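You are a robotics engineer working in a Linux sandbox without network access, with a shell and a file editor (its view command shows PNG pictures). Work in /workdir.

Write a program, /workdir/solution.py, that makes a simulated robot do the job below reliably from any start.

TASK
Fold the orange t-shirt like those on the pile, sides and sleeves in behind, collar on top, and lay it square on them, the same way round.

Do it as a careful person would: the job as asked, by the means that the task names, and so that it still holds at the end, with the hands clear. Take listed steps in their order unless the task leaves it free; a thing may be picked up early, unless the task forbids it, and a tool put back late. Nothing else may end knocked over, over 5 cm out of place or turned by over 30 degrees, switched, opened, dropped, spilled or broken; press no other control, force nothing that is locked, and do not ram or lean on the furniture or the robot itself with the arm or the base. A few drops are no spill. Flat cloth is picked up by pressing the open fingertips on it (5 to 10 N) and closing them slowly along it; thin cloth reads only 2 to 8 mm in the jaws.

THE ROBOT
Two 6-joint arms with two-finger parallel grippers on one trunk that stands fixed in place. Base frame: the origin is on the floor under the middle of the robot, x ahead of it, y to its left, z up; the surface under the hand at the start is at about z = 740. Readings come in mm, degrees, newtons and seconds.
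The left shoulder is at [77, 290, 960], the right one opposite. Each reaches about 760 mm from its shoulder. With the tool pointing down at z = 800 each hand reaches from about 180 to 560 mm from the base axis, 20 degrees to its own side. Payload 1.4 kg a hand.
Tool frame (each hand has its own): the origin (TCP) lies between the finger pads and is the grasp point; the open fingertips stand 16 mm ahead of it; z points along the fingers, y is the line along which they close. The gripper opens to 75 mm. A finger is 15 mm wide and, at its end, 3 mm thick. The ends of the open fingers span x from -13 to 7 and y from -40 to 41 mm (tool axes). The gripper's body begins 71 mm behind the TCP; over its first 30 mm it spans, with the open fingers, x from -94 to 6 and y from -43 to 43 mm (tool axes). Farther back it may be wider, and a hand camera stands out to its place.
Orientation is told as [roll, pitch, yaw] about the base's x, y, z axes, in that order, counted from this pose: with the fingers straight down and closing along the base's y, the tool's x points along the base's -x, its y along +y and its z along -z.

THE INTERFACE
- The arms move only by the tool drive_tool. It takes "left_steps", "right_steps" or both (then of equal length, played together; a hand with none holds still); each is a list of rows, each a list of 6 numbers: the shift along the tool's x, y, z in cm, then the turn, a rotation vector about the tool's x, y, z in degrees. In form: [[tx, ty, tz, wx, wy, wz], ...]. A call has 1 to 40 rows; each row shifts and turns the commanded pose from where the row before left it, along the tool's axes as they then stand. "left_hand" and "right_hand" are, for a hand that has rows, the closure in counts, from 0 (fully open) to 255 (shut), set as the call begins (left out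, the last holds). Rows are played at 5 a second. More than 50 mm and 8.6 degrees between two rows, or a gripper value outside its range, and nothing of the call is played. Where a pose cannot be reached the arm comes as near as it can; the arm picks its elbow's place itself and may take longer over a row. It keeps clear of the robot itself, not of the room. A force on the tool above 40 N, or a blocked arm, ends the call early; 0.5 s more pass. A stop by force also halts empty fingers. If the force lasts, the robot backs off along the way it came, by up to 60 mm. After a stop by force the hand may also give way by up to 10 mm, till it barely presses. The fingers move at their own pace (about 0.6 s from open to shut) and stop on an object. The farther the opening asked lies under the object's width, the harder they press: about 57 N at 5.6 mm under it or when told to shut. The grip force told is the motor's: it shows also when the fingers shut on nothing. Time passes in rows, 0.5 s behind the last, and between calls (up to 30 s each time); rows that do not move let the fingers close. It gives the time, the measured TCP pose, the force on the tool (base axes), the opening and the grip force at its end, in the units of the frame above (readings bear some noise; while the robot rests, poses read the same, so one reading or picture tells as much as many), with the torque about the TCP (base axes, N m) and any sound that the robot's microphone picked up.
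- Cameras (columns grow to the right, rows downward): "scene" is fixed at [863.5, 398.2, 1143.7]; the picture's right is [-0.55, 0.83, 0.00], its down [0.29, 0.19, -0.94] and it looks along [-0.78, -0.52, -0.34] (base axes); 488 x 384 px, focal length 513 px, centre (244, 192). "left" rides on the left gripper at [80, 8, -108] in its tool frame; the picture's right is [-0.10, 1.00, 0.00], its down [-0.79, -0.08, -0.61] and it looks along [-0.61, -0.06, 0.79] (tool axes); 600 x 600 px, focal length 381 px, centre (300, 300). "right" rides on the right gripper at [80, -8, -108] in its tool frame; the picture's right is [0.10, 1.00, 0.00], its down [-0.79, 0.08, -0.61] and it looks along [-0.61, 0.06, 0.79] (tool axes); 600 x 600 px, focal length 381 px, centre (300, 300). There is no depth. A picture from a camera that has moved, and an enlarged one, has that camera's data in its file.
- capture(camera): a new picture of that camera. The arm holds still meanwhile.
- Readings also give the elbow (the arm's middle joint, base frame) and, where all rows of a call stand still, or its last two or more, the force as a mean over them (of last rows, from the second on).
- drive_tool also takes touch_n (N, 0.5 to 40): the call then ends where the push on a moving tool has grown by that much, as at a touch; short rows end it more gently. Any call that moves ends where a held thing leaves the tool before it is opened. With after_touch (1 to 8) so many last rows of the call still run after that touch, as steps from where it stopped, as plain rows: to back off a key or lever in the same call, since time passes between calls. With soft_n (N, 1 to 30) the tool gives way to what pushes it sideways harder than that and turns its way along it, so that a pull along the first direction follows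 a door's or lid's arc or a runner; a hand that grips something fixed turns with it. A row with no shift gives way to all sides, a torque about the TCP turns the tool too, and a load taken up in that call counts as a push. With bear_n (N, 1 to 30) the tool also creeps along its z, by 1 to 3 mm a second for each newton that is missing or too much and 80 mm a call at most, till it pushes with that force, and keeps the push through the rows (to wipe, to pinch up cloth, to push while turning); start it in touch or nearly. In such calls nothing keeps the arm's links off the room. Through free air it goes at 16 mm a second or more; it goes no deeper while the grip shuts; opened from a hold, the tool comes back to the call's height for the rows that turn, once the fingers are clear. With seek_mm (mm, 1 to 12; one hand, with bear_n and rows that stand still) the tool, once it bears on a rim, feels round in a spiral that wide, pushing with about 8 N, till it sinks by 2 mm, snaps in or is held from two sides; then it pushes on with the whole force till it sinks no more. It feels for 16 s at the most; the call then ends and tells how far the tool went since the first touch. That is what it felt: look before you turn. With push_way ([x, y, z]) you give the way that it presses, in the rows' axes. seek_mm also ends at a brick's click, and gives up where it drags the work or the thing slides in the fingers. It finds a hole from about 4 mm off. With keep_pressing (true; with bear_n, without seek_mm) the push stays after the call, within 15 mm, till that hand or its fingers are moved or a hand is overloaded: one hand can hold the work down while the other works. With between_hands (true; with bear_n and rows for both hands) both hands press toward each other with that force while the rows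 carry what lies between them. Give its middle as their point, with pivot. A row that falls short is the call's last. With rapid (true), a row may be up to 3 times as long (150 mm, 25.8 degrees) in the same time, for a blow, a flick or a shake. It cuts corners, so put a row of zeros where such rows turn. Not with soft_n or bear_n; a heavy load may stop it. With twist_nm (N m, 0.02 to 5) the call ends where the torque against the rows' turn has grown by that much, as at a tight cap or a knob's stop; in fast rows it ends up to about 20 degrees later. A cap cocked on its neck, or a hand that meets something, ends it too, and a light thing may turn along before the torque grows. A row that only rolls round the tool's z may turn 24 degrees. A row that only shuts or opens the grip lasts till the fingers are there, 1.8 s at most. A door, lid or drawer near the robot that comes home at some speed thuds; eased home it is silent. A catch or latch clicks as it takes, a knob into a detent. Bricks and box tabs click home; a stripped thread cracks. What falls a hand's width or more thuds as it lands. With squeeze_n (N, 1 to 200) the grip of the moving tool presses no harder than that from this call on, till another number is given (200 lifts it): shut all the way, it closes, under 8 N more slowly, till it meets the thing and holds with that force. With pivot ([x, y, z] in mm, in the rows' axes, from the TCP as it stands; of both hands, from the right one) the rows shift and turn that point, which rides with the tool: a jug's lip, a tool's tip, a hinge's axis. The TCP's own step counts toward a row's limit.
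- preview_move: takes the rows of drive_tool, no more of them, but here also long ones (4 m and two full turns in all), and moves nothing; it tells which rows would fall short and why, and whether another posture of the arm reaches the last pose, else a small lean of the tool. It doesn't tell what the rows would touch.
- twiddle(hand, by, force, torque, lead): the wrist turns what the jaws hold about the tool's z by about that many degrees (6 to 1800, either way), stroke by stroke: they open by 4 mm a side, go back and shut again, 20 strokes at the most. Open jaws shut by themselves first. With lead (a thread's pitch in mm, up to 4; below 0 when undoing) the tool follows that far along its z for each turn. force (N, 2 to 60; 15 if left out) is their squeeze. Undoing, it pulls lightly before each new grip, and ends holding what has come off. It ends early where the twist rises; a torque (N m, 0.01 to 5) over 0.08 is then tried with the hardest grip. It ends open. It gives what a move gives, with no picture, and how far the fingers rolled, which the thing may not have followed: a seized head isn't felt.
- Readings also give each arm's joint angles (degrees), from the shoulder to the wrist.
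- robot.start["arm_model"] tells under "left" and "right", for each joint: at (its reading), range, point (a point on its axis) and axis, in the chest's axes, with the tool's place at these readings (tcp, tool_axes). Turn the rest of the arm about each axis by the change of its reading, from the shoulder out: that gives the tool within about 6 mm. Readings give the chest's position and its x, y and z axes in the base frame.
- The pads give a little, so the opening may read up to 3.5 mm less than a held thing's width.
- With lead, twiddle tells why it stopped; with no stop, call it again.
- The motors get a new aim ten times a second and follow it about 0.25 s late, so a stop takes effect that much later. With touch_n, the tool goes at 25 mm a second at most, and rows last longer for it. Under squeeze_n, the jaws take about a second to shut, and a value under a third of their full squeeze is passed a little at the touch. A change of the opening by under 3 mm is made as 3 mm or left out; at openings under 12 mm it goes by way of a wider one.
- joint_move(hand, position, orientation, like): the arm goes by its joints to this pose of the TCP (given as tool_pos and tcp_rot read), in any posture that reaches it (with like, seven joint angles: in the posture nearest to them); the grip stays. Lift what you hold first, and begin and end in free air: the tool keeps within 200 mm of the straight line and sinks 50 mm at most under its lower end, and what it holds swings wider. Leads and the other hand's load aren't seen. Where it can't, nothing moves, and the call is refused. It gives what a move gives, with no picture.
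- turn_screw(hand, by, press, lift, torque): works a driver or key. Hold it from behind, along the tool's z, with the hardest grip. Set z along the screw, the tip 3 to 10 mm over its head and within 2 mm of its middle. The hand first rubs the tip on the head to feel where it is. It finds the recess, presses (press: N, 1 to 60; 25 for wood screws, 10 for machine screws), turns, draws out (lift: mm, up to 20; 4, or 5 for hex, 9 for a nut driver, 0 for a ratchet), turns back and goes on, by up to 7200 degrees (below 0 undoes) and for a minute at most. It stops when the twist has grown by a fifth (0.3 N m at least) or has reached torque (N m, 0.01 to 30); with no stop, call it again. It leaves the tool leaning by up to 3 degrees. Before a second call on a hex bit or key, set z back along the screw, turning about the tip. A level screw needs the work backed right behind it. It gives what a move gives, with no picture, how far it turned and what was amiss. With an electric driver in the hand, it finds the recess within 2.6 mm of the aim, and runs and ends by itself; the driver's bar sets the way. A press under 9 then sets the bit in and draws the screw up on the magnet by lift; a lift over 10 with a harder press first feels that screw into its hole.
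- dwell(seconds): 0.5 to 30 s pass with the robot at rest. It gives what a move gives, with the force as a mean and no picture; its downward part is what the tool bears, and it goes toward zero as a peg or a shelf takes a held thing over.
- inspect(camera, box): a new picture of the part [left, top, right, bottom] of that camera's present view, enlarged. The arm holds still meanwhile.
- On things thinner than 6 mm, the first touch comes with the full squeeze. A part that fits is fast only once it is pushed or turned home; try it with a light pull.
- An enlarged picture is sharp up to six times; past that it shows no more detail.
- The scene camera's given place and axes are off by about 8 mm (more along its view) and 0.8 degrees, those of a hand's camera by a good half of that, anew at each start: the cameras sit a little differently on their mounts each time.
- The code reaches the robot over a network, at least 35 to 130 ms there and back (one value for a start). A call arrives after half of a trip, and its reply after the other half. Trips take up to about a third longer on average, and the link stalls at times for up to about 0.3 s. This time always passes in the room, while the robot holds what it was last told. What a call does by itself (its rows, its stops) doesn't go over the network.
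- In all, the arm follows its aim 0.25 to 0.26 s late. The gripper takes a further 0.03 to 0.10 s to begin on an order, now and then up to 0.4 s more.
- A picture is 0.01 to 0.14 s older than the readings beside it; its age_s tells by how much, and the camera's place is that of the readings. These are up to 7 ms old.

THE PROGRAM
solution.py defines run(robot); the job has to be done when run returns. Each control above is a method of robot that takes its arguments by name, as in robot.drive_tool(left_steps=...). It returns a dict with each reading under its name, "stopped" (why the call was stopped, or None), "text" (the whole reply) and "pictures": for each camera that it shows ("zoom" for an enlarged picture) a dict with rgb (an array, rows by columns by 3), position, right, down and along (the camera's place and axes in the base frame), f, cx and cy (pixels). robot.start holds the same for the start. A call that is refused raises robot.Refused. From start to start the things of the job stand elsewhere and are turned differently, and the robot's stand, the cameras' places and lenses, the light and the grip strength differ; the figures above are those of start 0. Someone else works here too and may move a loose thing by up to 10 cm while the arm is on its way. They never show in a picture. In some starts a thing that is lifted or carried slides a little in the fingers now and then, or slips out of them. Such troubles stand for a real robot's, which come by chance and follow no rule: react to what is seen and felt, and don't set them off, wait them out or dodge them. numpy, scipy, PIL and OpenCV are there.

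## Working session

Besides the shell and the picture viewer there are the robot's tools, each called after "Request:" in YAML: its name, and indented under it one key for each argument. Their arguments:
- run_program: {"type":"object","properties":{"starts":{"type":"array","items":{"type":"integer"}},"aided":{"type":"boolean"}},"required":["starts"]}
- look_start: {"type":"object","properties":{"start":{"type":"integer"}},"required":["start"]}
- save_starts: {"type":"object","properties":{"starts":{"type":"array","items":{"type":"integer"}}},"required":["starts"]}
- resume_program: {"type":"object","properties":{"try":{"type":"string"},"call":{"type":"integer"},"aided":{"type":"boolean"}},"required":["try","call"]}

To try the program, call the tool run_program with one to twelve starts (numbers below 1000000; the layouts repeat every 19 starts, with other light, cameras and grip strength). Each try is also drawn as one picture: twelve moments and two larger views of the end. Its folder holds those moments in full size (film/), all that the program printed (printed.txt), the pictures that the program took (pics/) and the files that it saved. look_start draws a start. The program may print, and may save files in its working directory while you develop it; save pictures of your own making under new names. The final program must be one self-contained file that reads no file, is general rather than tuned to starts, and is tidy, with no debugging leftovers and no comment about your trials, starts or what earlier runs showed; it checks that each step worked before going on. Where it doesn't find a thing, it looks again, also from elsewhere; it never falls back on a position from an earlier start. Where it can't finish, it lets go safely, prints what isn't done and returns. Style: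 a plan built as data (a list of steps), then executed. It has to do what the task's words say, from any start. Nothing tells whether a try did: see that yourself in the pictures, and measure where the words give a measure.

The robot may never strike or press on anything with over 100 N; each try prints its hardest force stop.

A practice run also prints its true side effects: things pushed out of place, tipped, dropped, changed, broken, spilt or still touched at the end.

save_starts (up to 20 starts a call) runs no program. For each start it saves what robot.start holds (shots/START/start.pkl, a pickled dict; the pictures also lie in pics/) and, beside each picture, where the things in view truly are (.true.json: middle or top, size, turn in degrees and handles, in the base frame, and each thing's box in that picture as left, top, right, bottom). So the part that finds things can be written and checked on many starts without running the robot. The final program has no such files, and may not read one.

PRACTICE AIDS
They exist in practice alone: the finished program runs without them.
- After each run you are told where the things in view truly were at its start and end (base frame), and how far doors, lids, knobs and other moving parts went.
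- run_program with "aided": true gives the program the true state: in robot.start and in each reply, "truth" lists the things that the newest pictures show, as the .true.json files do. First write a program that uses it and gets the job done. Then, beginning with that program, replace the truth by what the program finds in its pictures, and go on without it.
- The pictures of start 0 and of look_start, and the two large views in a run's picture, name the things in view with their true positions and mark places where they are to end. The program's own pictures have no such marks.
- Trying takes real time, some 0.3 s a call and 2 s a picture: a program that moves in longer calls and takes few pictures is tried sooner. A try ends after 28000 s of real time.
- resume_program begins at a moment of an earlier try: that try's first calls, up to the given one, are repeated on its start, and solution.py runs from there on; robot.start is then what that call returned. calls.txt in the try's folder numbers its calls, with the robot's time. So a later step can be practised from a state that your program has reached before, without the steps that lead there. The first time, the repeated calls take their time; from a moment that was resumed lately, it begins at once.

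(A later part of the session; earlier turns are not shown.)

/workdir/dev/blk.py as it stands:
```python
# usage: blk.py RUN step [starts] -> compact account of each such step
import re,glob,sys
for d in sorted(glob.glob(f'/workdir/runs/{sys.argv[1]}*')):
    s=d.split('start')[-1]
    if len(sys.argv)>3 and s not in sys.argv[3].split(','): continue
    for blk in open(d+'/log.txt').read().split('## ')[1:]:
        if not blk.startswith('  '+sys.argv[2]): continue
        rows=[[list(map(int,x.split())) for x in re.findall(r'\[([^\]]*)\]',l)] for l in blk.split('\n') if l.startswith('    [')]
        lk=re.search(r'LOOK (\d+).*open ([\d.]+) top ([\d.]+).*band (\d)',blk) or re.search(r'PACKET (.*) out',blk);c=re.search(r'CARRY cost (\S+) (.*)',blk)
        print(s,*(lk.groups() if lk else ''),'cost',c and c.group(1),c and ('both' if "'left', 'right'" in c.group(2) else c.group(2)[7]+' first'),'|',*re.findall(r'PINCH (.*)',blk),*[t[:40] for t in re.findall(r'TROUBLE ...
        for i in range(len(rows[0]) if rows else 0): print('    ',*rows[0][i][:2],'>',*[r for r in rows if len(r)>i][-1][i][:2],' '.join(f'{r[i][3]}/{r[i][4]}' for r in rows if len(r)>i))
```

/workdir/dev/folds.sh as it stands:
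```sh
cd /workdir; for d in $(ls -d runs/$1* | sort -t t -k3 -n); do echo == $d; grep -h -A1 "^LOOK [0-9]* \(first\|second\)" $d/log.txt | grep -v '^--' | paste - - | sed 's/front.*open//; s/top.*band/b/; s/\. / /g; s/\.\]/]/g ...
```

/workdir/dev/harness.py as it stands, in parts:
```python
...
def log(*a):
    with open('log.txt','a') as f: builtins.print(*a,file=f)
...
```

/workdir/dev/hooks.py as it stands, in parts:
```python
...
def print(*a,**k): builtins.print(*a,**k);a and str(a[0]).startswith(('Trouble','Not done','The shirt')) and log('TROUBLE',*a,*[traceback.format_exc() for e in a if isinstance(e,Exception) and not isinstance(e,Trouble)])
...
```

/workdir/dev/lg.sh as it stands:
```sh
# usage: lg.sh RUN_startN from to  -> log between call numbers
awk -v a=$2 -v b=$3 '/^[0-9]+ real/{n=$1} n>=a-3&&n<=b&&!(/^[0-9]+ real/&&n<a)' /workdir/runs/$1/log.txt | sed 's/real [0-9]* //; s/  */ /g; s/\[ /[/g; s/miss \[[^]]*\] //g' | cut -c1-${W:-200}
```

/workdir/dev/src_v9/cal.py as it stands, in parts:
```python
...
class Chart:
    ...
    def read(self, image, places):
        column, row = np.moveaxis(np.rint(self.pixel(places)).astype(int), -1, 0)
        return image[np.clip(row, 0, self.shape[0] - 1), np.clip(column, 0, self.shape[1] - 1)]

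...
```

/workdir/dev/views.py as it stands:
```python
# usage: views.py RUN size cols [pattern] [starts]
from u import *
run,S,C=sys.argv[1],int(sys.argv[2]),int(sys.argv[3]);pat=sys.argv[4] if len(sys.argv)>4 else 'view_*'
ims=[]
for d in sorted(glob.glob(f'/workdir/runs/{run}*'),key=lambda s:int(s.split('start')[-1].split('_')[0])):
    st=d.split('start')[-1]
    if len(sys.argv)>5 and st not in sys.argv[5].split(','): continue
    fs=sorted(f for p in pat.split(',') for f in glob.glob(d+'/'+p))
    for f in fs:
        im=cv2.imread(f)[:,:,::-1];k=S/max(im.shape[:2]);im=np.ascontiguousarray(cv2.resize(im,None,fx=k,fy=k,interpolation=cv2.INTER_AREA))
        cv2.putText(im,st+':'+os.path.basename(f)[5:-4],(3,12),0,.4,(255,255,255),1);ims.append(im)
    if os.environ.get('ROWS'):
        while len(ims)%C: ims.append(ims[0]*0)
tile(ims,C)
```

View /workdir/pics/a.png

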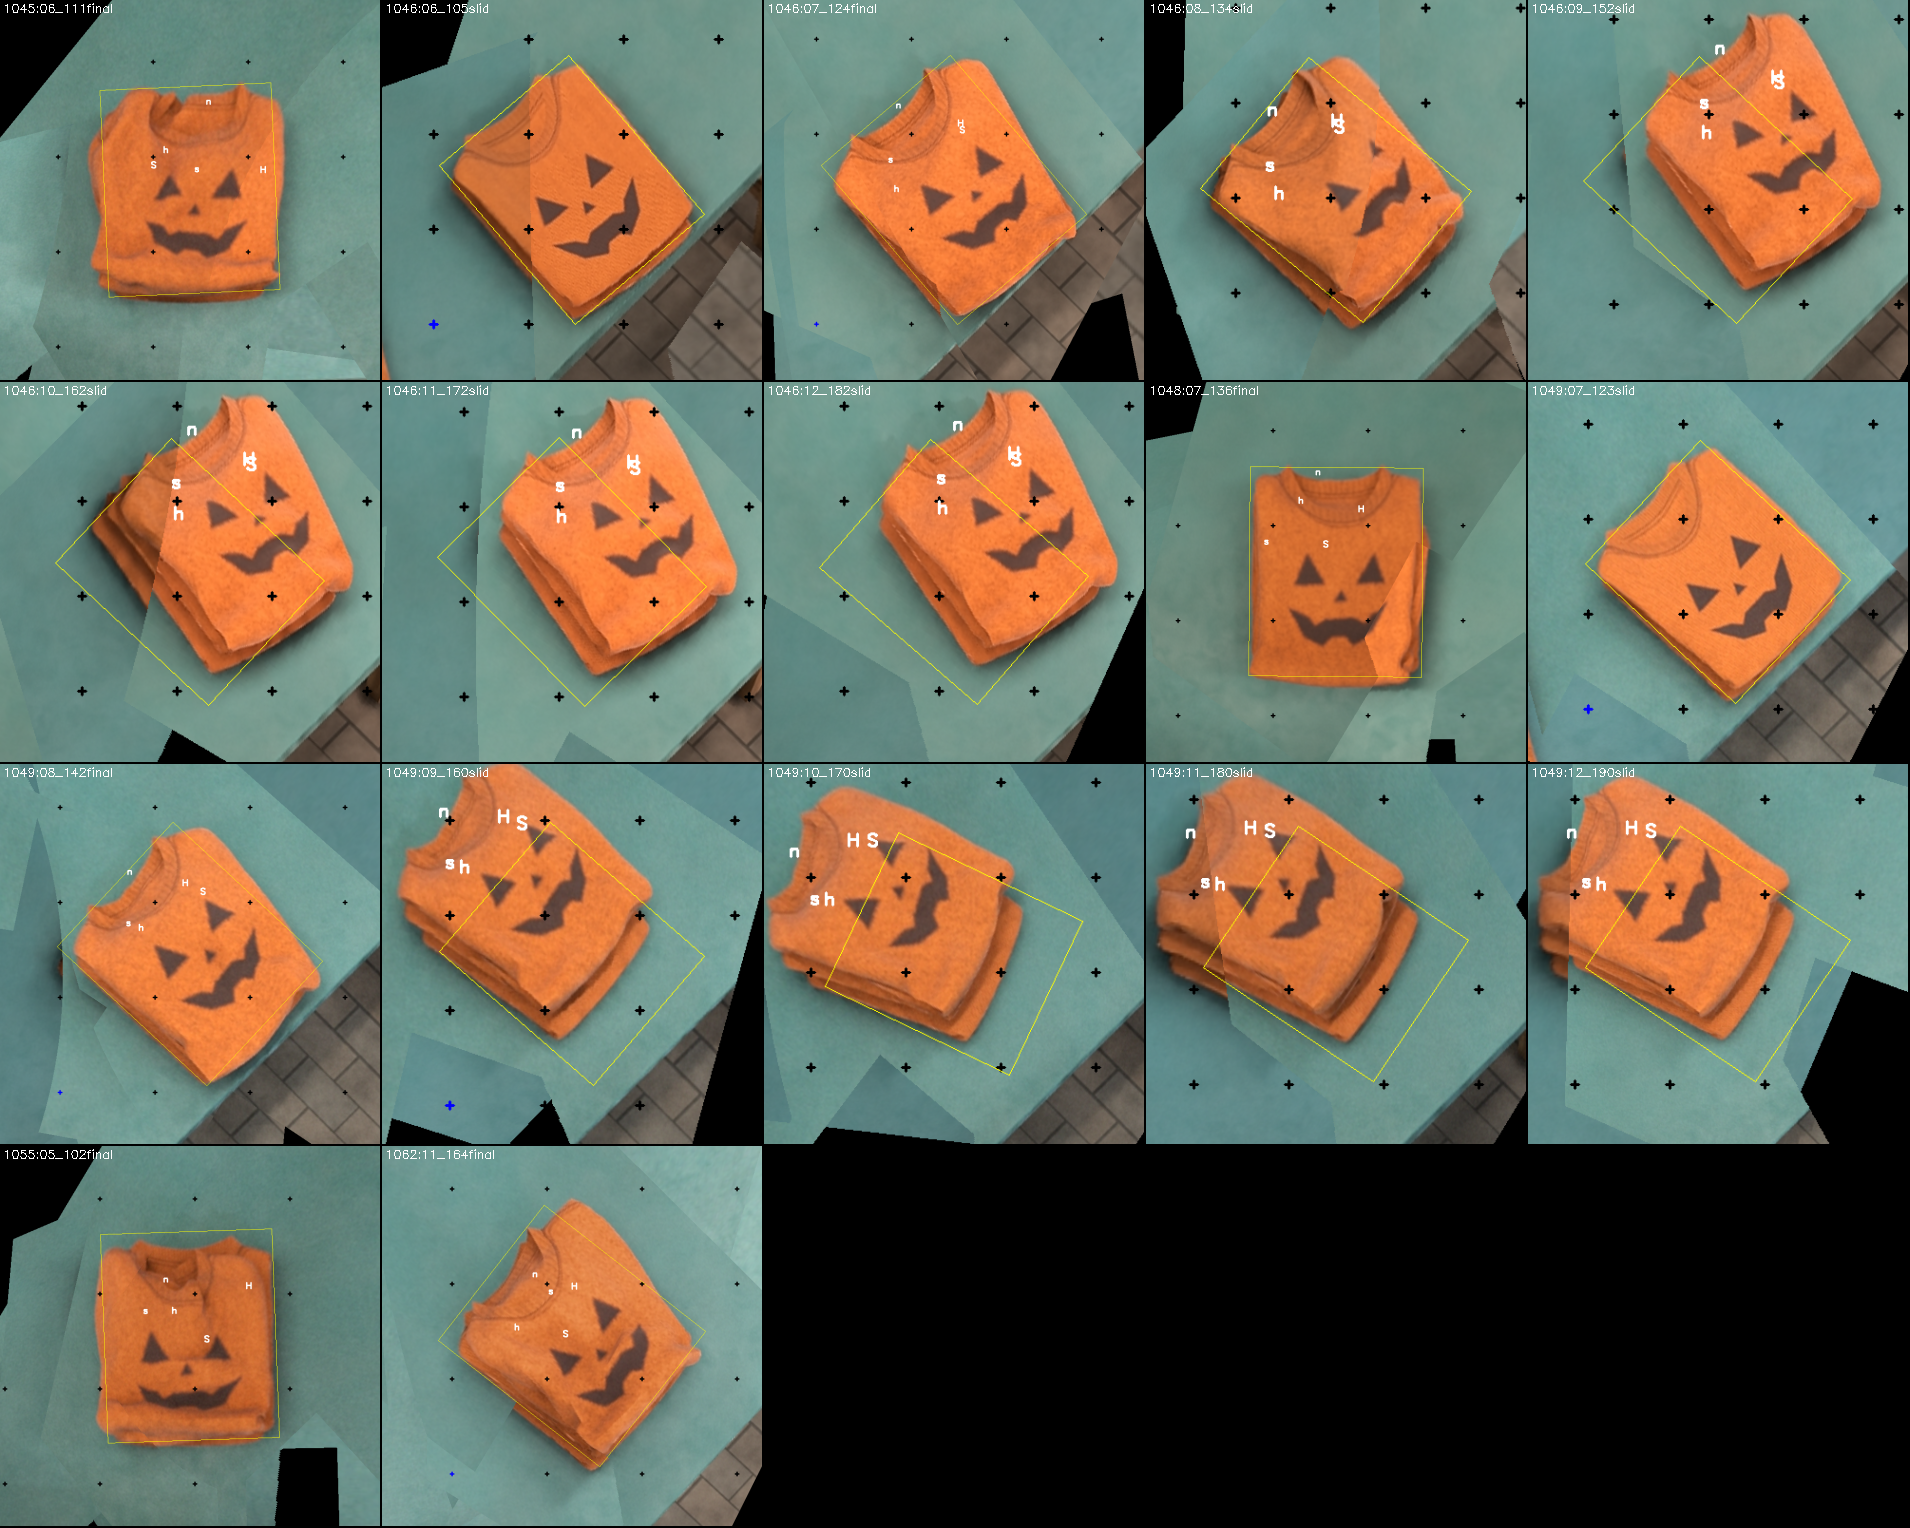

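```bash
cd /workdir && sh dev/lg.sh 038_start1046 98 103 | cut -c1-200; sh dev/lg.sh 038_start1046 127 150 | cut -c1-200; echo; sh dev/lg.sh 038_start1049 145 168 | cut -c1-200
```

```text
GOAL [632.9 -135.2]
99 sim 203.3 | l13 [132 496 1065 70 24] F [0.4 -0.3 1.4] w 0.0 | r13 [672 -147 883 -95 -6] F [-5. -1.8 -0.3] w 0.0
100 sim 205.7 | r9 [693 -144 772 -95 -5] F [-7.7 -2.3 11.4] w 0.0
101 sim 210.0 | r18 [557 -140 774 -97 -8] F [3.7 0.3 5.9] w 0.0
102 sim 211.6 | r5 [526 -146 878 -96 -6] F [0.1 -0.5 -1.5] w 0.0
103 sim 218.6 | l31 [327 9 1243 -175 -40] F [-0.1 1.9 -2.2] w 75.1 | r31 [405 -322 1221 -136 -44] F [0.2 1.6 -2.1] w 74.8
PILEAT drawn [641.1 -145. ] 40.5 margin 31 off [-136.8 -9.8]
## and_lay real 1619
128 sim 290.0 | l30 [134 497 1064 70 24] F [1.4 0.6 1. ] w 0.0 | r30 [497 -225 843 -60 -9] F [1.1 -0.5 0.8] w 0.0
129 sim 291.5 | r4 [512 -209 752 -61 -10] F [-1.6 0.3 1.9] w 0.0
130 sim 295.4 | r16 [601 -179 741 -60 -9] F [2.7 0.4 -0.6] w 0.0
131 sim 296.8 | r3 [577 -197 840 -60 -9] F [0.8 0. 0.8] w 0.0
132 sim 302.9 | l27 [530 20 1189 -146 -30] F [0.6 0.2 -0.4] w 74.8 | r27 [404 -258 1302 -127 -50] F [-0.6 1.2 -2.5] w 74.5
PILEAT pushed [708.7 -105.1] 50.5 margin -8 off [-69.2 30.1]
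## push_pile_back real 2443
135 sim 305.6 | l2 [530 -2 1187 -158 -35] F [0.4 -1.5 2.1] w 74.8 | r2 [448 -246 1269 -123 -46] F [0.2 -0.8 1.5] w 74.5
138 sim 313.4 | l28 [135 499 1064 70 25] F [1. 0. 1.9] w 0.0 | r28 [583 -43 839 49 43] F [1.2 1.4 -0.4] w 0.0
139 sim 314.9 | r4 [611 -36 754 50 43] F [-2.2 -1.6 0.7] w 0.0
140 sim 317.5 stopped in row 10 (right hand): the force on the tool passed its limit at 40 N (the readin | r15 [677 -52 747 49 45] F [1.2 1.6 -0.5] w 0.0 stops so far: 1, the hardest at 40 N stopped i
TROUBLE Trouble: a move was cut short: stopped in row 10 (right hand): the force on the tool passed its limit at 40 N (the readings are from after the stop); the commanded pose is now the measured one
141 sim 318.5 | l1 [135 499 1064 70 25] F [0.1 -0.2 0.2] w 36.0 | r1 [683 -57 754 48 46] F [1.4 0.4 0.9] w 36.0 stops so far: 1, the hardest at 40 N
## push_pile_back real 2533
142 sim 321.9 | l13 [460 164 1185 104 -44] F [-1. 0.3 -1.5] w 75.1 | r13 [459 -95 1191 153 -36] F [-0.3 0.1 -1.5] w 74.8 stops so far: 1, the hardest at 40 N
143 joint_move 322.8 [443.8, -94.1, 1212.3] {'hand': 'right', 'position': [441.7956038812116, -94.89556664777044, 1215.255536999424], 'orientation': [-33.107567455348175, 31.30273808630659, 136.260623
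146 sim 327.5 | l13 [136 502 1066 70 25] F [0.5 -0.8 1.1] w 0.0 | r13 [582 -42 840 49 44] F [0.3 0.7 1.1] w 0.0 stops so far: 1, the hardest at 40 N
147 sim 328.9 | r4 [608 -36 753 49 43] F [-2.5 -1.6 0.4] w 0.0 stops so far: 1, the hardest at 40 N
148 sim 332.6 | r15 [690 -68 743 49 45] F [3.1 1.2 0. ] w 0.0 stops so far: 1, the hardest at 40 N
149 sim 333.8 | r3 [654 -72 835 49 44] F [2.6 1.3 -1. ] w 0.0 stops so far: 1, the hardest at 40 N
150 sim 337.1 | l13 [444 167 1272 98 -47] F [-1. 0.5 -2.4] w 75.1 | r13 [446 -187 1263 146 -43] F [-0.2 0.1 -1.6] w 74.2 stops so far: 1, the hardest at 40 N
PILEAT pushed [720.6 -109.4] 47.0 margin -15 off [-57.4 25.9]
## push_pile_back real 2603

146 sim 316.6 | l28 [132 496 1064 70 24] F [1. -0.4 1.7] w 0.0 | r28 [500 -220 844 -38 14] F [-0.4 0.3 0.9] w 0.0
147 sim 318.0 | r4 [515 -207 752 -39 12] F [-0.8 -0.6 1.3] w 0.0
148 sim 320.8 stopped in row 12 (right hand): the force on the tool passed its limit at 40 N (the readin | r16 [595 -179 745 -39 12] F [1.4 -0.3 -0.1] w 0.0 stops so far: 1, the hardest at 40 N stoppe
TROUBLE Trouble: a move was cut short: stopped in row 12 (right hand): the force on the tool passed its limit at 40 N (the readings are from after the stop); the commanded pose is now the measured one
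149 sim 321.8 | l1 [133 496 1064 70 24] F [0.3 -0.2 -0.5] w 36.0 | r1 [602 -174 752 -39 13] F [-0.4 0.2 2.4] w 35.8 stops so far: 1, the hardest at 40 N
## push_pile_back real 3083
150 sim 327.5 | l25 [481 142 1180 76 -40] F [-1.7 -0.3 -2. ] w 75.0 | r25 [463 -138 1225 141 -28] F [-0.9 -1.5 -4.5] w 74.9 stops so far: 1, the hardest at 40 N
151 joint_move 328.4 [451.7, -137.5, 1250.7] {'hand': 'right', 'position': [449.94046180764553, -138.98718234540394, 1254.453968617732], 'orientation': [-43.131316271529776, 19.97949198692598, 127.660
154 sim 335.4 | l25 [136 497 1066 70 24] F [1.3 0.9 1.6] w 0.0 | r25 [501 -219 845 -38 14] F [0.1 0.6 1. ] w 0.0 stops so far: 1, the hardest at 40 N
155 sim 336.8 | r4 [518 -207 751 -39 12] F [-0.6 -0.1 0.2] w 0.0 stops so far: 1, the hardest at 40 N
156 sim 340.5 | r16 [605 -166 742 -38 15] F [4.6 1.2 -0.5] w 0.0 stops so far: 1, the hardest at 40 N
157 sim 341.7 | r3 [578 -180 841 -38 14] F [1.8 0.5 0.2] w 0.0 stops so far: 1, the hardest at 40 N
158 sim 347.8 | l27 [395 145 1288 62 -26] F [0.2 -0.9 -1.9] w 74.8 | r27 [416 -41 1235 163 -43] F [1. 0.6 1.5] w 74.8 stops so far: 1, the hardest at 40 N
PILEAT pushed [659.6 -128.3] 49.0 margin 17 off [-114.2 10.3]
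## push_pile_back real 3132
161 sim 351.0 | l6 [463 198 1249 109 -53] F [-0.5 -0.4 0.6] w 74.8 | r6 [400 -136 1252 143 -35] F [-0.7 0.8 0.3] w 74.8 stops so far: 1, the hardest at 40 N
164 sim 355.5 | l13 [136 499 1066 70 25] F [0.8 0.7 1.2] w 0.0 | r13 [513 -77 838 38 44] F [0.7 -0.7 0.3] w 0.0 stops so far: 1, the hardest at 40 N
165 sim 356.8 | r4 [542 -80 751 38 43] F [-1.6 -1.5 0.3] w 0.0 stops so far: 1, the hardest at 40 N
166 sim 360.6 | r16 [633 -112 743 37 44] F [3.1 1. -0.8] w 0.0 stops so far: 1, the hardest at 40 N
167 sim 361.8 | r3 [596 -111 835 38 43] F [3.2 0.1 -1.4] w 0.0 stops so far: 1, the hardest at 40 N
168 sim 365.3 | l14 [389 126 1340 85 -54] F [-0.5 0.5 1. ] w 75.0 | r14 [490 -152 1171 136 -33] F [0.2 -0.7 0.3] w 74.8 stops so far: 1, the hardest at 40 N
PILEAT pushed [719.9 -150. ] 64.5 margin -70 off [-53.9 -11.5]
## push_pile_back real 3168
```

```bash
cd /workdir && sh dev/folds.sh 038 | cut -c1-220
```

```text
== runs/038_start1045
76 first_ [466.2 121.4] 16 0.68 b 1 	 ends [14 424] [8 426] [12 429] [-7 433] [-5 435] edges [-163 82] [-215 81] [-135 85] [-128 90] [-124 88] pr [147.2 7.7]
87 second [467.5 113.7] 14 0.51 b 1 	 ends [2 427] [0 428] [9 425] [6 423] [18 422] edges [-85 97] [-82 80] [-83 86] [-84 86] [-86 81] pr [143.5 -4.1]
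PACKET 0.9 rise 38 [0.9 -4.6] -6.5 out 18 collar/right [-4.4 10.6] fold/left [6.7 17.9]
PICKED [6.2, 6.5]
== runs/038_start1046
73 first_ [567.6 178.7] 76 0.88 b 1 	 ends [9 426] [3 425] [14 428] [8 429] [17 429] edges [-135 180] [-139 226] [-147 160] [-152 156] [-159 151] pr [147.4 1.6]
84 first_ [491.7 154.9] 16 0.73 b 1 	 ends [11 429] [5 428] [17 430] [6 429] [6 432] edges [-171 83] [-224 82] [-154 82] [-153 85] [-149 102] pr [146.1 3.8]
95 second [486.4 140.3] 12 0.49 b 1 	 ends [3 426] [-1 425] [15 423] [7 423] [13 421] edges [-79 82] [-81 77] [-79 78] [-80 76] [-85 104] pr [143.7 -7.4]
PACKET 0.86 rise 41 [-1.7 -9.2] -2.5 out 17 collar/right [1 17.2] fold/left [9.9 11.6]
TROUBLE Trouble: a move was cut short: stopped in row 10 (right hand): the force on the tool passed its limit at 40 N (the readings are from after the stop); the commanded pose is now the measured one
TROUBLE Trouble: a move was cut short: stopped in row 5 (right hand): the force on the tool passed its limit at 40 N (the readings are from after the stop); the commanded pose is now the measured one
TROUBLE Trouble: a move was cut short: stopped in row 3 (right hand): the force on the tool passed its limit at 40 N (the readings are from after the stop); the commanded pose is now the measured one
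PICKED [6.4, 6.1]
== runs/038_start1047
94 first_ [496.9 159.6] 8 0.63 b 0 	 ends [20 432] [17 432] [31 432] [13 220] [18 131] edges [-179 82] [-225 66] [-153 54] [-150 41] [-158 28] pr [152.2 -2.1]
139 first_ [501.3 137.2] 12 0.68 b 1 	 ends [17 425] [14 425] [22 438] [9 428] [9 316] edges [-171 86] [-219 78] [-154 72] [-151 68] [-146 64] pr [156.9 8.8]
== runs/038_start1048
101 first_ [479.8 132.5] 16 0.7 b 1 	 ends [18 426] [11 427] [14 428] [0 430] [2 431] edges [-164 76] [-226 80] [-152 82] [-145 86] [-139 87] pr [147 4.7]
112 second [486.1 120.9] 13 0.48 b 1 	 ends [11 427] [4 426] [14 424] [2 424] [8 424] edges [-80 79] [-81 78] [-77 84] [-80 84] [-89 83] pr [142.4 -3.3]
PACKET 0.78 rise 32 [-0 -2.6] -1.0 out 11 collar/right [-3.5 5.7] fold/left [10.5 0.5]
PICKED [6.6, 7.2]
== runs/038_start1049
102 first_ [497.7 163.6] 14 0.73 b 1 	 ends [18 426] [12 426] [19 428] [2 431] [0 432] edges [-173 80] [-220 81] [-153 82] [-150 84] [-154 85] pr [141.6 4.2]
113 second [491.5 148.7] 12 0.5 b 1 	 ends [7 423] [4 423] [19 423] [7 423] [10 422] edges [-81 83] [-81 81] [-82 83] [-86 84] [-87 88] pr [138 -2]
PACKET 0.76 rise 37 [-6.8 -7.2] -2.5 out 15 collar/right [-0.4 14.6] fold/left [15.3 5.1]
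TROUBLE Trouble: a move was cut short: stopped in row 12 (right hand): the force on the tool passed its limit at 40 N (the readings are from after the stop); the commanded pose is now the measured one
TROUBLE Trouble: a move was cut short: stopped in row 5 (right hand): the force on the tool passed its limit at 40 N (the readings are from after the stop); the commanded pose is now the measured one
TROUBLE Trouble: a move was cut short: stopped in row 3 (right hand): the force on the tool passed its limit at 40 N (the readings are from after the stop); the commanded pose is now the measured one
TROUBLE Trouble: a move was cut short: stopped in row 3 (right hand): the force on the tool passed its limit at 40 N (the readings are from after the stop); the commanded pose is now the measured one
PICKED [5.6, 5.3]
== runs/038_start1051
== runs/038_start1054
== runs/038_start1055
67 first_ [463.3 113.4] 14 0.68 b 1 	 ends [16 425] [11 426] [-2 428] [-8 428] [-10 427] edges [-152 87] [-193 86] [-129 86] [-128 85] [-127 87] pr [146.8 6.5]
78 second [463.1 102.2] 12 0.5 b 1 	 ends [16 430] [9 431] [4 429] [-5 422] [2 421] edges [-79 78] [-84 82] [-78 83] [-81 83] [-86 84] pr [148.7 -6.2]
PACKET 1.18 rise 46 [14.2 1.1] 0.5 out 11 collar/right [-12.5 -1.3] fold/left [6.7 11.3]
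PICKED [7.5, 5.7]
PICKED [3.7]
PICKED [2.9, 3.5]
== runs/038_start1056
113 first_ [457.1 16.7] 49 0.67 b 0 	 ends [15 423] [7 422] [14 422] [253 431] [nan nan] edges [-166 38] [-232 45] [-156 51] [-156 57] [-155 64] pr [143.5 -8.3]
167 first_ [445.8 15.2] 48 0.66 b 0 	 ends [14 423] [6 420] [16 433] [nan nan] [nan nan] edges [-172 36] [-231 40] [-158 43] [-158 47] [-158 51] pr [145.8 -6.2]
== runs/038_start1060
119 first_ [522.7 190.8] 12 0.68 b 1 	 ends [19 421] [15 420] [20 428] [14 432] [9 343] edges [-182 86] [-189 78] [-153 76] [-151 67] [-143 66] pr [147.3 6.9]
== runs/038_start1061
83 first_ [496.2 193 ] -3 0.57 b 0 	 ends [23 426] [20 426] [5 340] [18 195] [24 144] edges [-164 85] [-210 70] [-153 46] [-158 16] [-159 -22] pr [183 -13.1]
128 first_ [515 153.8] 9 0.67 b 0 	 ends [23 435] [19 440] [9 448] [12 353] [11 211] edges [-169 84] [-221 77] [-148 66] [-148 59] [-155 50] pr [167.6 0.5]
== runs/038_start1062
56 first_ [461.4 140.9] 28 0.73 b 1 	 ends [18 419] [9 422] [12 430] [14 434] [28 433] edges [-162 72] [-222 80] [-147 89] [-164 90] [-170 88] pr [146.9 -6.9]
67 second [469 130] 25 0.52 b 1 	 ends [-3 420] [-6 424] [8 425] [19 429] [29 431] edges [-87 92] [-93 90] [-93 86] [-86 86] [-84 86] pr [140.4 -12.8]
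134 first_ [456.3 147.8] 22 0.71 b 1 	 ends [19 418] [15 420] [11 429] [2 436] [4 435] edges [-163 79] [-205 82] [-154 84] [-157 85] [-166 91] pr [156.1 9.3]
145 second [463.2 138.9] 19 0.52 b 1 	 ends [1 424] [0 423] [10 424] [4 428] [14 428] edges [-77 81] [-85 84] [-86 86] [-85 85] [-86 88] pr [145.9 4.3]
TROUBLE Trouble: the hands have not got all layers of the shirt
PACKET 1.31 rise 40 [6.8 -0.2] -3.0 out 26 collar/right [-6.8 26.2] fold/left [12.1 13.3]
PICKED [4.0, 6.2]
PICKED [2.5, 3.8]
PICKED [2.8, 2.8]
PICKED [6.0, 5.2]
```

```bash
cd /workdir && sh dev/lg.sh 038_start1047 83 92 | cut -c1-200; cd dev; python3 views.py 038 480 4 'view_0[4578]*' 1047; cp ../pics/a.png ../pics/b.png; python3 views.py 038 480 4 'view_0[2356]*' 1061; python3 -c "
import cv2,numpy as np
cv2.imwrite('/workdir/pics/a.png',np.vstack([cv2.imread('/workdir/pics/b.png'),cv2.imread('/workdir/pics/a.png')]))"
```

```text
LOOK 83 spread mid [430. 127.2] 89 front 1 print 0.98 open 0.85 top 757.0 held [1] band 1 
 ends [15. 423.] [7. 423.] [17. 422.] [6. 425.] [11. 426.] edges [-168. 140.] [-238. 147.] [-142. 149.] [-128. 154.] [-124. 158.] pr [146.5 10. ]
## first_side real 1075
CARRY cost 14.7 [(1, ('left', 'right'))]
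 [356 304 739 89 0] [352 -61 739 89 0]
 [396 317 839 74 8] [392 -76 839 89 8]
 [446 316 1104 29 38] [442 -77 1104 44 44]
 [716 -85 1104 -22 96] [329 -199 1104 16 31]
 [725 -81 1064 -22 96] [338 -196 1064 16 24]
 [702 108 909 1 62] [318 -6 909 16 8]
 [682 180 831 1 44] [296 66 831 1 0]
 [662 252 752 1 38] [276 137 752 -14 -15]
84 sim 161.2 | l22 [355 305 794 90 0] F [0.1 -0.1 1.1] w 43.9 | r22 [353 -63 798 89 0] F [0.5 1. 0.5] w 44.1
85 sim 162.1 | l1 [357 305 763 89 0] F [0. 0.6 -0.1] w 43.9 | r1 [352 -62 766 89 0] F [-0.3 -0.6 0.4] w 44.1
86 sim 163.5 | l4 [354 305 739 89 0] F [-0.6 0.8 6.7] w 43.9 | r4 [352 -61 741 90 0] F [-0.5 -0.8 6.8] w 44.1
87 sim 169.2 | l1 [354 304 739 89 0] F [-0.1 0.8 5.9] w 4.0 | r1 [352 -62 742 90 -1] F [-0.3 0.1 7.2] w 3.8
88 sim 170.2 | l2 [352 303 747 89 0] F [0.6 -0.2 -1. ] w 4.0 | r2 [351 -65 746 90 -1] F [1.5 0.8 -0.3] w 3.8
PINCH 44 l4.0 r3.8
PICKED [4.0, 3.8]
89 sim 178.9 | l40 [660 249 755 1 37] F [0. -0.4 1.7] w 3.8 | r40 [288 142 762 -14 -14] F [-2.3 -3. 1. ] w 3.6
90 sim 179.9 | l1 [661 249 755 1 38] F [0.9 -0.1 0.4] w 19.7 | r1 [280 137 757 -14 -14] F [-2.6 -3.9 0.5] w 19.5
91 sim 180.9 | l2 [656 250 790 1 36] F [-2. 0.2 0. ] w 19.7 | r2 [286 147 803 -14 -13] F [-2.7 -4. -0.3] w 19.5
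92 sim 185.3 | l18 [364 265 1139 123 -41] F [1.2 1. 1.5] w 75.0 | r18 [371 42 1122 -68 -36] F [-0.7 -0.8 -0.4] w 75.0
LOOK 94 first_ mid [496.9 159.6] 8 front 1 print 0.91 open 0.63 top 773.0 held [] band 0 
 ends [20. 432.] [17. 432.] [31. 432.] [13. 220.] [18. 131.] edges [-179. 82.] [-225. 66.] [-153. 54.] [-150. 41.] [-158. 28.] pr [152.2 -2.1]
## spread real 1517
CARRY cost 10.5 [(1, ('left', 'right'))]
 [675 83 739 -17 38] [323 4 739 -62 8]
 [675 83 889 -47 55] [323 4 889 -62 8]
 [430 231 1204 -15 55] [430 -111 1204 0 55]
```

View /workdir/pics/a.png

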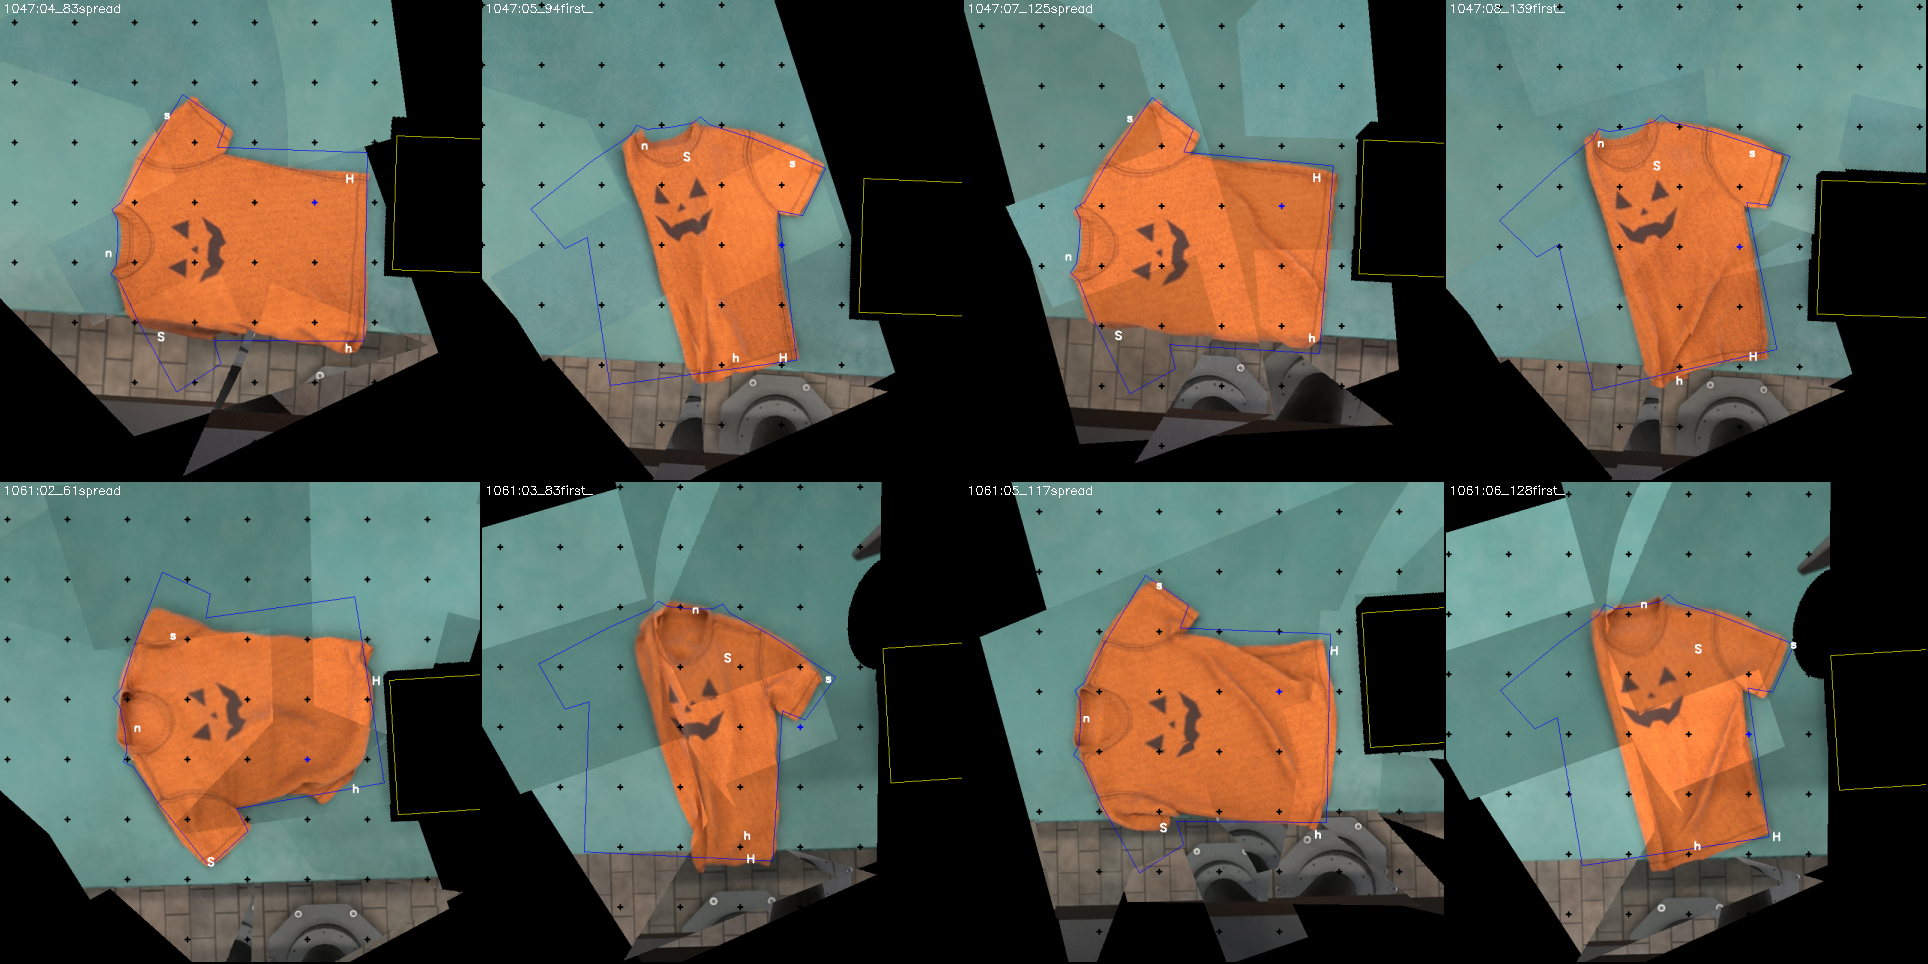

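```bash
cd /workdir && cat > dev/x1.py <<'E'
import glob,re,sys,numpy as np
rows=[]
for d in sorted(glob.glob('/workdir/runs/0*')):
    r=int(d.split('/')[-1][:3])
    if r<int(sys.argv[1]): continue
    try: L=open(d+'/log.txt').read().split('\n')
    except: continue
    st=int(d.split('start')[-1].split('_')[0]);w=None;prev=None
    for i,l in enumerate(L):
        if l.startswith('PILE ') and 'WORK [' in l: w=[float(x) for x in re.findall(r'-?[\d.]+',l.split('WORK')[1])]
        if l.startswith('CARRY'): c=i
        if l.startswith('LOOK'):
            if 'first_' in l and 'held []' in l and w and 'ends' in L[i+1]:
                m=[float(x) for x in re.findall(r'-?[\d.]+',l.split('mid')[1].split('front')[0])]
                e=re.findall(r'-?[\d.]+|nan',L[i+1].split('edges')[1].split('pr')[0]);e=np.array(e,float).reshape(-1,2)
                hang=re.findall(r'\[([^\]]*)\]',L[c+5]);
                rows.append((st%19,f'{st%19:2d} {r} {st:4d} work {w} got {m[0]-w[0]:4.0f} {m[1]-w[1]:4.0f} {m[2]-w[2]:3.0f} width {(e[:,1]-e[:,0])[2:].astype(int)} before {prev} hang',*[' '.join(h.split()[:2]) for h in hang]))
            prev=re.search(r'open (\S+) top (\S+) held (\S+)',l);prev=prev and ' '.join(prev.groups())
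for r in sorted(rows): print(*r[1:])
E
python3 dev/x1.py 26
```

```text
 0 34 1007 work [470.0, 110.0, 16.0] got    0    9   0 width [230 224 223] before 0.85 770.0 [1] hang 715 -99 326 -204
 0 35 1026 work [470.0, 110.0, 16.0] got   -1   11   0 width [232 226 223] before 0.86 766.0 [-1] hang 716 -96 326 -198
 0 35 1026 work [470.0, 110.0, 16.0] got   -3    2   0 width [196 196 213] before 0.82 773.0 [-1] hang 716 -96 326 -198
 0 38 1045 work [470.0, 110.0, 16.0] got   -4   11   0 width [220 218 212] before 0.88 769.0 [1] hang 714 -96 327 -206
 1 27   39 work [500.0, 150.0, 16.0] got    4   28  -4 width [236 223 215] before 0.93 765.0 [-1] hang 733 -64 386 -172
 1 27   39 work [500.0, 150.0, 16.0] got   -8   12  -1 width [246 244 238] before 0.85 771.0 [0] hang 734 -65 376 -175
 1 31   58 work [500.0, 150.0, 16.0] got    7   17  -5 width [235 232 228] before 0.92 766.0 [1] hang 737 -58 373 -174
 1 34 1008 work [500.0, 150.0, 16.0] got   -7   16   0 width [236 234 228] before 0.9 770.0 [-1] hang 737 -57 349 -168
 1 35 1027 work [500.0, 150.0, 16.0] got   -4    2   1 width [222 217 216] before 0.91 764.0 [1] hang 738 -54 351 -166
 1 38 1046 work [490.0, 150.0, 16.0] got    2    5   0 width [236 238 251] before 0.88 765.0 [-1] hang 734 -63 347 -172
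 2 31   59 work [500.0, 130.0, 16.0] got    6   17  -2 width [232 226 228] before 0.87 764.0 [1] hang 724 -82 374 -195
 2 34 1009 work [500.0, 120.0, 16.0] got  -26   26  -7 width [233 216 208] before 0.79 767.0 [0] hang 730 -71 344 -188
 2 35 1028 work [500.0, 130.0, 16.0] got   -5    6   0 width [240 234 236] before 0.83 771.0 [None] hang 726 -76 339 -188
 2 38 1047 work [500.0, 120.0, 16.0] got    1   17  -4 width [226 219 210] before 0.86 759.0 [1] hang 725 -81 338 -196
 2 38 1047 work [500.0, 120.0, 16.0] got   -3   40  -8 width [207 191 186] before 0.85 757.0 [1] hang 725 -81 338 -196
 3 27   41 work [480.0, 120.0, 16.0] got  -13   21   0 width [245 238 242] before 0.86 776.0 [1] hang 722 -87 360 -203
 3 34 1010 work [480.0, 120.0, 16.0] got   -5   20   1 width [249 250 257] before 0.81 781.0 [None] hang 727 -75 342 -192
 3 35 1029 work [480.0, 120.0, 16.0] got    2   14   0 width [224 217 242] before 0.86 771.0 [None] hang 723 -83 337 -198
 3 38 1048 work [480.0, 120.0, 16.0] got   -0   12   0 width [234 231 226] before 0.89 764.0 [1] hang 719 -90 331 -196
 4 31   42 work [500.0, 150.0, 16.0] got    0   20   0 width [227 256 188] before 0.91 779.0 [-1] hang 735 -64 373 -173
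 4 31   42 work [500.0, 150.0, 16.0] got  -12   25  -1 width [248 249 249] before 0.92 770.0 [-1] hang 736 -60 373 -173
 4 31   61 work [500.0, 150.0, 16.0] got   12   14  -4 width [243 238 231] before 0.88 769.0 [0] hang 733 -65 374 -174
 4 31   61 work [500.0, 150.0, 16.0] got  -20   12   1 width [241 231 225] before 0.9 767.0 [None] hang 736 -60 374 -175
 4 34 1011 work [500.0, 150.0, 16.0] got   -7   45 -12 width [204 229 143] before 0.8 771.0 [0] hang 742 -48 356 -163
 4 35 1030 work [500.0, 150.0, 16.0] got   -8   14  -1 width [223 222 222] before 0.91 764.0 [1] hang 739 -54 351 -160
 4 38 1049 work [500.0, 150.0, 16.0] got   -2   14  -2 width [235 234 239] before 0.88 770.0 [-1] hang 737 -59 351 -173
 5 27   43 work [470.0, 110.0, 16.0] got    3   -0   9 width [246 266 202] before 0.92 766.0 [-1] hang 713 -101 362 -209
 5 27   43 work [470.0, 110.0, 16.0] got   -4    8  -1 width [247 277 229] before 0.7 773.0 [1] hang 708 -109 345 -214
 5 35 1031 work [470.0, 110.0, 16.0] got   -8   11   0 width [223 223 224] before 0.85 770.0 [1] hang 710 -104 321 -206
 6 31   44 work [470.0, 120.0, 16.0] got   -9   16   1 width [235 232 247] before 0.88 767.0 [-1] hang 721 -87 344 -205
 6 34 1013 work [470.0, 120.0, 16.0] got   -5   22  -1 width [237 236 239] before 0.88 765.0 [1] hang 719 -93 331 -204
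 7 35 1033 work [470.0, 110.0, 16.0] got   -1    3   0 width [237 242 244] before 0.87 776.0 [-1] hang 711 -105 321 -207
 9 27   47 work [490.0, 120.0, 16.0] got   -3   18  -1 width [247 249 249] before 0.91 762.0 [None] hang 724 -82 363 -205
 9 34 1016 work [490.0, 120.0, 16.0] got    4   16   0 width [239 239 238] before 0.92 761.0 [1] hang 726 -79 340 -193
 9 35 1035 work [490.0, 120.0, 16.0] got   -4    7  -1 width [235 239 235] before 0.9 759.0 [1] hang 727 -75 340 -189
10 31   48 work [470.0, 110.0, 16.0] got  -13   12   3 width [256 280 171] before 0.74 777.0 [0] hang 715 -98 344 -215
10 34 1017 work [470.0, 110.0, 16.0] got   13    6   3 width [235 231 227] before 0.9 775.0 [-1] hang 715 -97 325 -202
10 34 1017 work [470.0, 110.0, 16.0] got  -32   38  -9 width [211 190 212] before 0.81 775.0 [0] hang 719 -92 332 -202
10 35 1036 work [470.0, 110.0, 16.0] got    2   16  -1 width [239 242 250] before 0.77 773.0 [-1] hang 715 -99 327 -206
10 38 1055 work [470.0, 110.0, 16.0] got   -7    3  -2 width [215 213 214] before 0.84 775.0 [-1] hang 711 -104 320 -206
11 38 1056 work [480.0, 0.0, 48.0] got  -23   17   1 width [207 213 219] before 0.92 760.0 [1] hang 758 -16 488 -315
11 38 1056 work [480.0, 0.0, 48.0] got  -34   15   0 width [201 205 209] before 0.94 764.0 [1] hang 755 -20 488 -321
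12 31   50 work [480.0, 120.0, 16.0] got   -0    8   1 width [235 219 228] before 0.94 770.0 [-1] hang 717 -94 353 -204
12 31   50 work [480.0, 120.0, 16.0] got  -88  -29  10 width [                 235                  267 -9223372036854775808] before 0.57 777.0 [None] hang 717 -95 353 -203
12 34 1019 work [470.0, 120.0, 16.0] got   -3   13  -1 width [225 222 224] before 0.86 770.0 [1] hang 724 -85 337 -198
12 35 1038 work [480.0, 120.0, 16.0] got   11   17  -5 width [227 224 209] before 0.89 766.0 [-1] hang 721 -89 331 -191
12 35 1038 work [480.0, 120.0, 16.0] got  -11    3   0 width [218 201 193] before 0.76 776.0 [1] hang 721 -89 331 -191
15 38 1060 work [510.0, 180.0, 16.0] got   13   11  -4 width [229 218 209] before 0.86 768.0 [1] hang 747 -39 359 -146
16 31   54 work [500.0, 130.0, 16.0] got  -27   20  -2 width [235 221 187] before 0.85 772.0 [0] hang 723 -84 374 -195
16 34 1023 work [500.0, 130.0, 16.0] got    4   18   0 width [225 246 261] before 0.83 766.0 [-1] hang 735 -60 350 -177
16 34 1023 work [500.0, 130.0, 16.0] got   -5   31  -8 width [213 236 159] before 0.79 774.0 [-1] hang 727 -78 338 -182
16 35 1042 work [500.0, 130.0, 16.0] got    1   15  -9 width [212 209 199] before 0.8 774.0 [-1] hang 729 -72 339 -175
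16 35 1042 work [500.0, 130.0, 16.0] got    7   15  -7 width [221 219 219] before 0.89 764.0 [-1] hang 729 -72 339 -175
16 38 1061 work [500.0, 130.0, 16.0] got   -4   63 -19 width [199 174 137] before 0.79 778.0 [-1] hang 727 -79 338 -185
16 38 1061 work [500.0, 130.0, 16.0] got   15   24  -7 width [214 207 205] before 0.87 771.0 [1] hang 727 -78 338 -185
17 27   55 work [470.0, 120.0, 16.0] got    2   10   2 width [229 264 235] before 0.93 764.0 [-1] hang 717 -92 348 -204
17 31   74 work [470.0, 120.0, 16.0] got    3   17   1 width [246 239 231] before 0.93 764.0 [-1] hang 716 -97 344 -205
17 31   74 work [470.0, 120.0, 16.0] got   -6    3   1 width [206 200 185] before 0.83 773.0 [-1] hang 713 -100 344 -205
17 31   74 work [470.0, 120.0, 16.0] got   -8   26  -6 width [230 216 205] before 0.84 768.0 [0] hang 716 -98 344 -205
17 34 1024 work [470.0, 120.0, 16.0] got   -6   28  -2 width [237 234 237] before 0.89 766.0 [1] hang 721 -89 332 -193
17 35 1043 work [470.0, 120.0, 16.0] got   -1    9   2 width [219 214 211] before 0.88 765.0 [1] hang 719 -93 333 -208
17 38 1062 work [460.0, 130.0, 24.0] got    1   11   4 width [236 254 258] before 0.78 778.0 [-1] hang 742 -52 369 -206
17 38 1062 work [460.0, 130.0, 24.0] got   -4   18  -2 width [238 242 257] before 0.8 768.0 [1] hang 745 -45 376 -208
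18 31   56 work [500.0, 130.0, 16.0] got  -10   25  -2 width [234 231 224] before 0.86 769.0 [0] hang 725 -82 374 -195
18 34 1025 work [500.0, 130.0, 16.0] got    1   12  -1 width [236 236 247] before 0.89 771.0 [-1] hang 727 -78 338 -183/workdir/dev/x1.py:17: RuntimeWarning: invalid value encountered in cast
  rows.append((st%19,f'{st%19:2d} {r} {st:4d} work {w} got {m[0]-w[0]:4.0f} {m[1]-w[1]:4.0f} {m[2]-w[2]:3.0f} width {(e[:,1]-e[:,0])[2:].astype(int)} before {prev} hang',*[' '.join(h.split()[:2]) for h in hang]))
```

```bash
cd /workdir && for s in 1045 1055 1048 1049 1062; do python3 dev/blk.py 038 and_lay $s | cut -c1-150 | tail -32 | grep -v "^FINAL\|w 7[45]\|w 6[78]"; done
```

```text
1045 0.9 rise 38 [ 0.9 -4.6] -6.5 cost 26.8 r first | 68 r6.5 68 l6.2
     450 160 > 371 -290 -76/44 -76/55 -76/67 -55/95 -59/86 -58/86 -84/75 -89/62 -88/55
     474 67 > 376 -396 -76/-30 -76/-45 -76/-62 -121/-61 -121/-61 -121/-61 -100/-44 -88/-30 -88/-30
1055 1.18 rise 46 [14.2  1.1] 0.5 cost 24.2 r first | 68 r5.7 68 l7.5
     451 147 > 361 -249 -78/44 -78/55 -78/67 -77/80 -77/80 -77/80 -88/67 -88/55 -88/44
     469 61 > 365 -347 -78/-30 -78/-45 -78/-62 -118/-62 -106/-61 -106/-61 -103/-45 -88/-30 -88/-30
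1048 0.78 rise 32 [-0.  -2.6] -1.0 cost 22.4 r first | 68 r7.2 68 l6.6
     462 166 > 359 -216 -77/44 -77/55 -77/67 -76/80 -76/80 -76/80 -76/67 -91/55 -91/44
     483 78 > 358 -316 -77/-30 -77/-45 -77/-62 -109/-61 -109/-61 -109/-61 -106/-45 -91/-30 -91/-30
1049 0.76 rise 37 [-6.8 -7.2] -2.5 cost 35.8 both | 68 l5.6 r5.3
     468 199 > 539 -166 -78/44 -78/55 -63/55 -46/75 -46/75 -46/75 -43/62 -43/55 -43/55
     490 94 > 624 -246 102/44 102/55 102/80 47/96 47/96 48/96 61/86 62/67 62/55
1062 90 0.47 779.0 0 cost 40.0 both | 68 l4.0 r6.2 the hands have not got all layers of the
     446 175 > 540 -166 -80/44 -65/55 -65/67 -38/80 -36/75 -35/75 -42/62 -59/62 -53/55
     493 77 > 633 -238 100/44 100/55 105/80 49/96 49/96 49/96 62/86 64/62 67/67
1062 1.31 rise 40 [ 6.8 -0.2] -3.0 cost 39.8 both | 68 l6.0 r5.2
     442 184 > 544 -167 -71/44 -71/55 -71/67 -38/80 -36/75 -35/75 -42/75 -43/67 -41/62
     475 90 > 630 -235 109/44 109/67 104/67 66/86 66/86 67/86 62/86 65/62 67/67
```

```bash
cd /workdir && python3 - <<'E'
import cv2,glob,numpy as np
rows=[]
for s,k in ((1045,0),(1055,1),(1048,0)):
    f=sorted(glob.glob(f'runs/038_start{s}/shot_*.png'))
    if k:
        f=[x for x in f if __import__('os').path.getmtime(x)<=__import__('os').path.getmtime(glob.glob(f'runs/038_start{s}/view*final*')[0])]
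    print(len(f))
    rows.append(np.hstack([cv2.resize(cv2.imread(x)[:330,60:540,::-1],None,fx=1,fy=1) for x in f[-4:]]))
cv2.imwrite('pics/a.png',np.vstack(rows))
E
ls runs/038_start1045/film
```

```text
28
28
32
00_0s.png
01_12s.png
02_35s.png
03_47s.png
04_69s.png
05_84s.png
06_104s.png
07_120s.png
08_144s.png
09_164s.png
10_194s.png
11_214s.png
```

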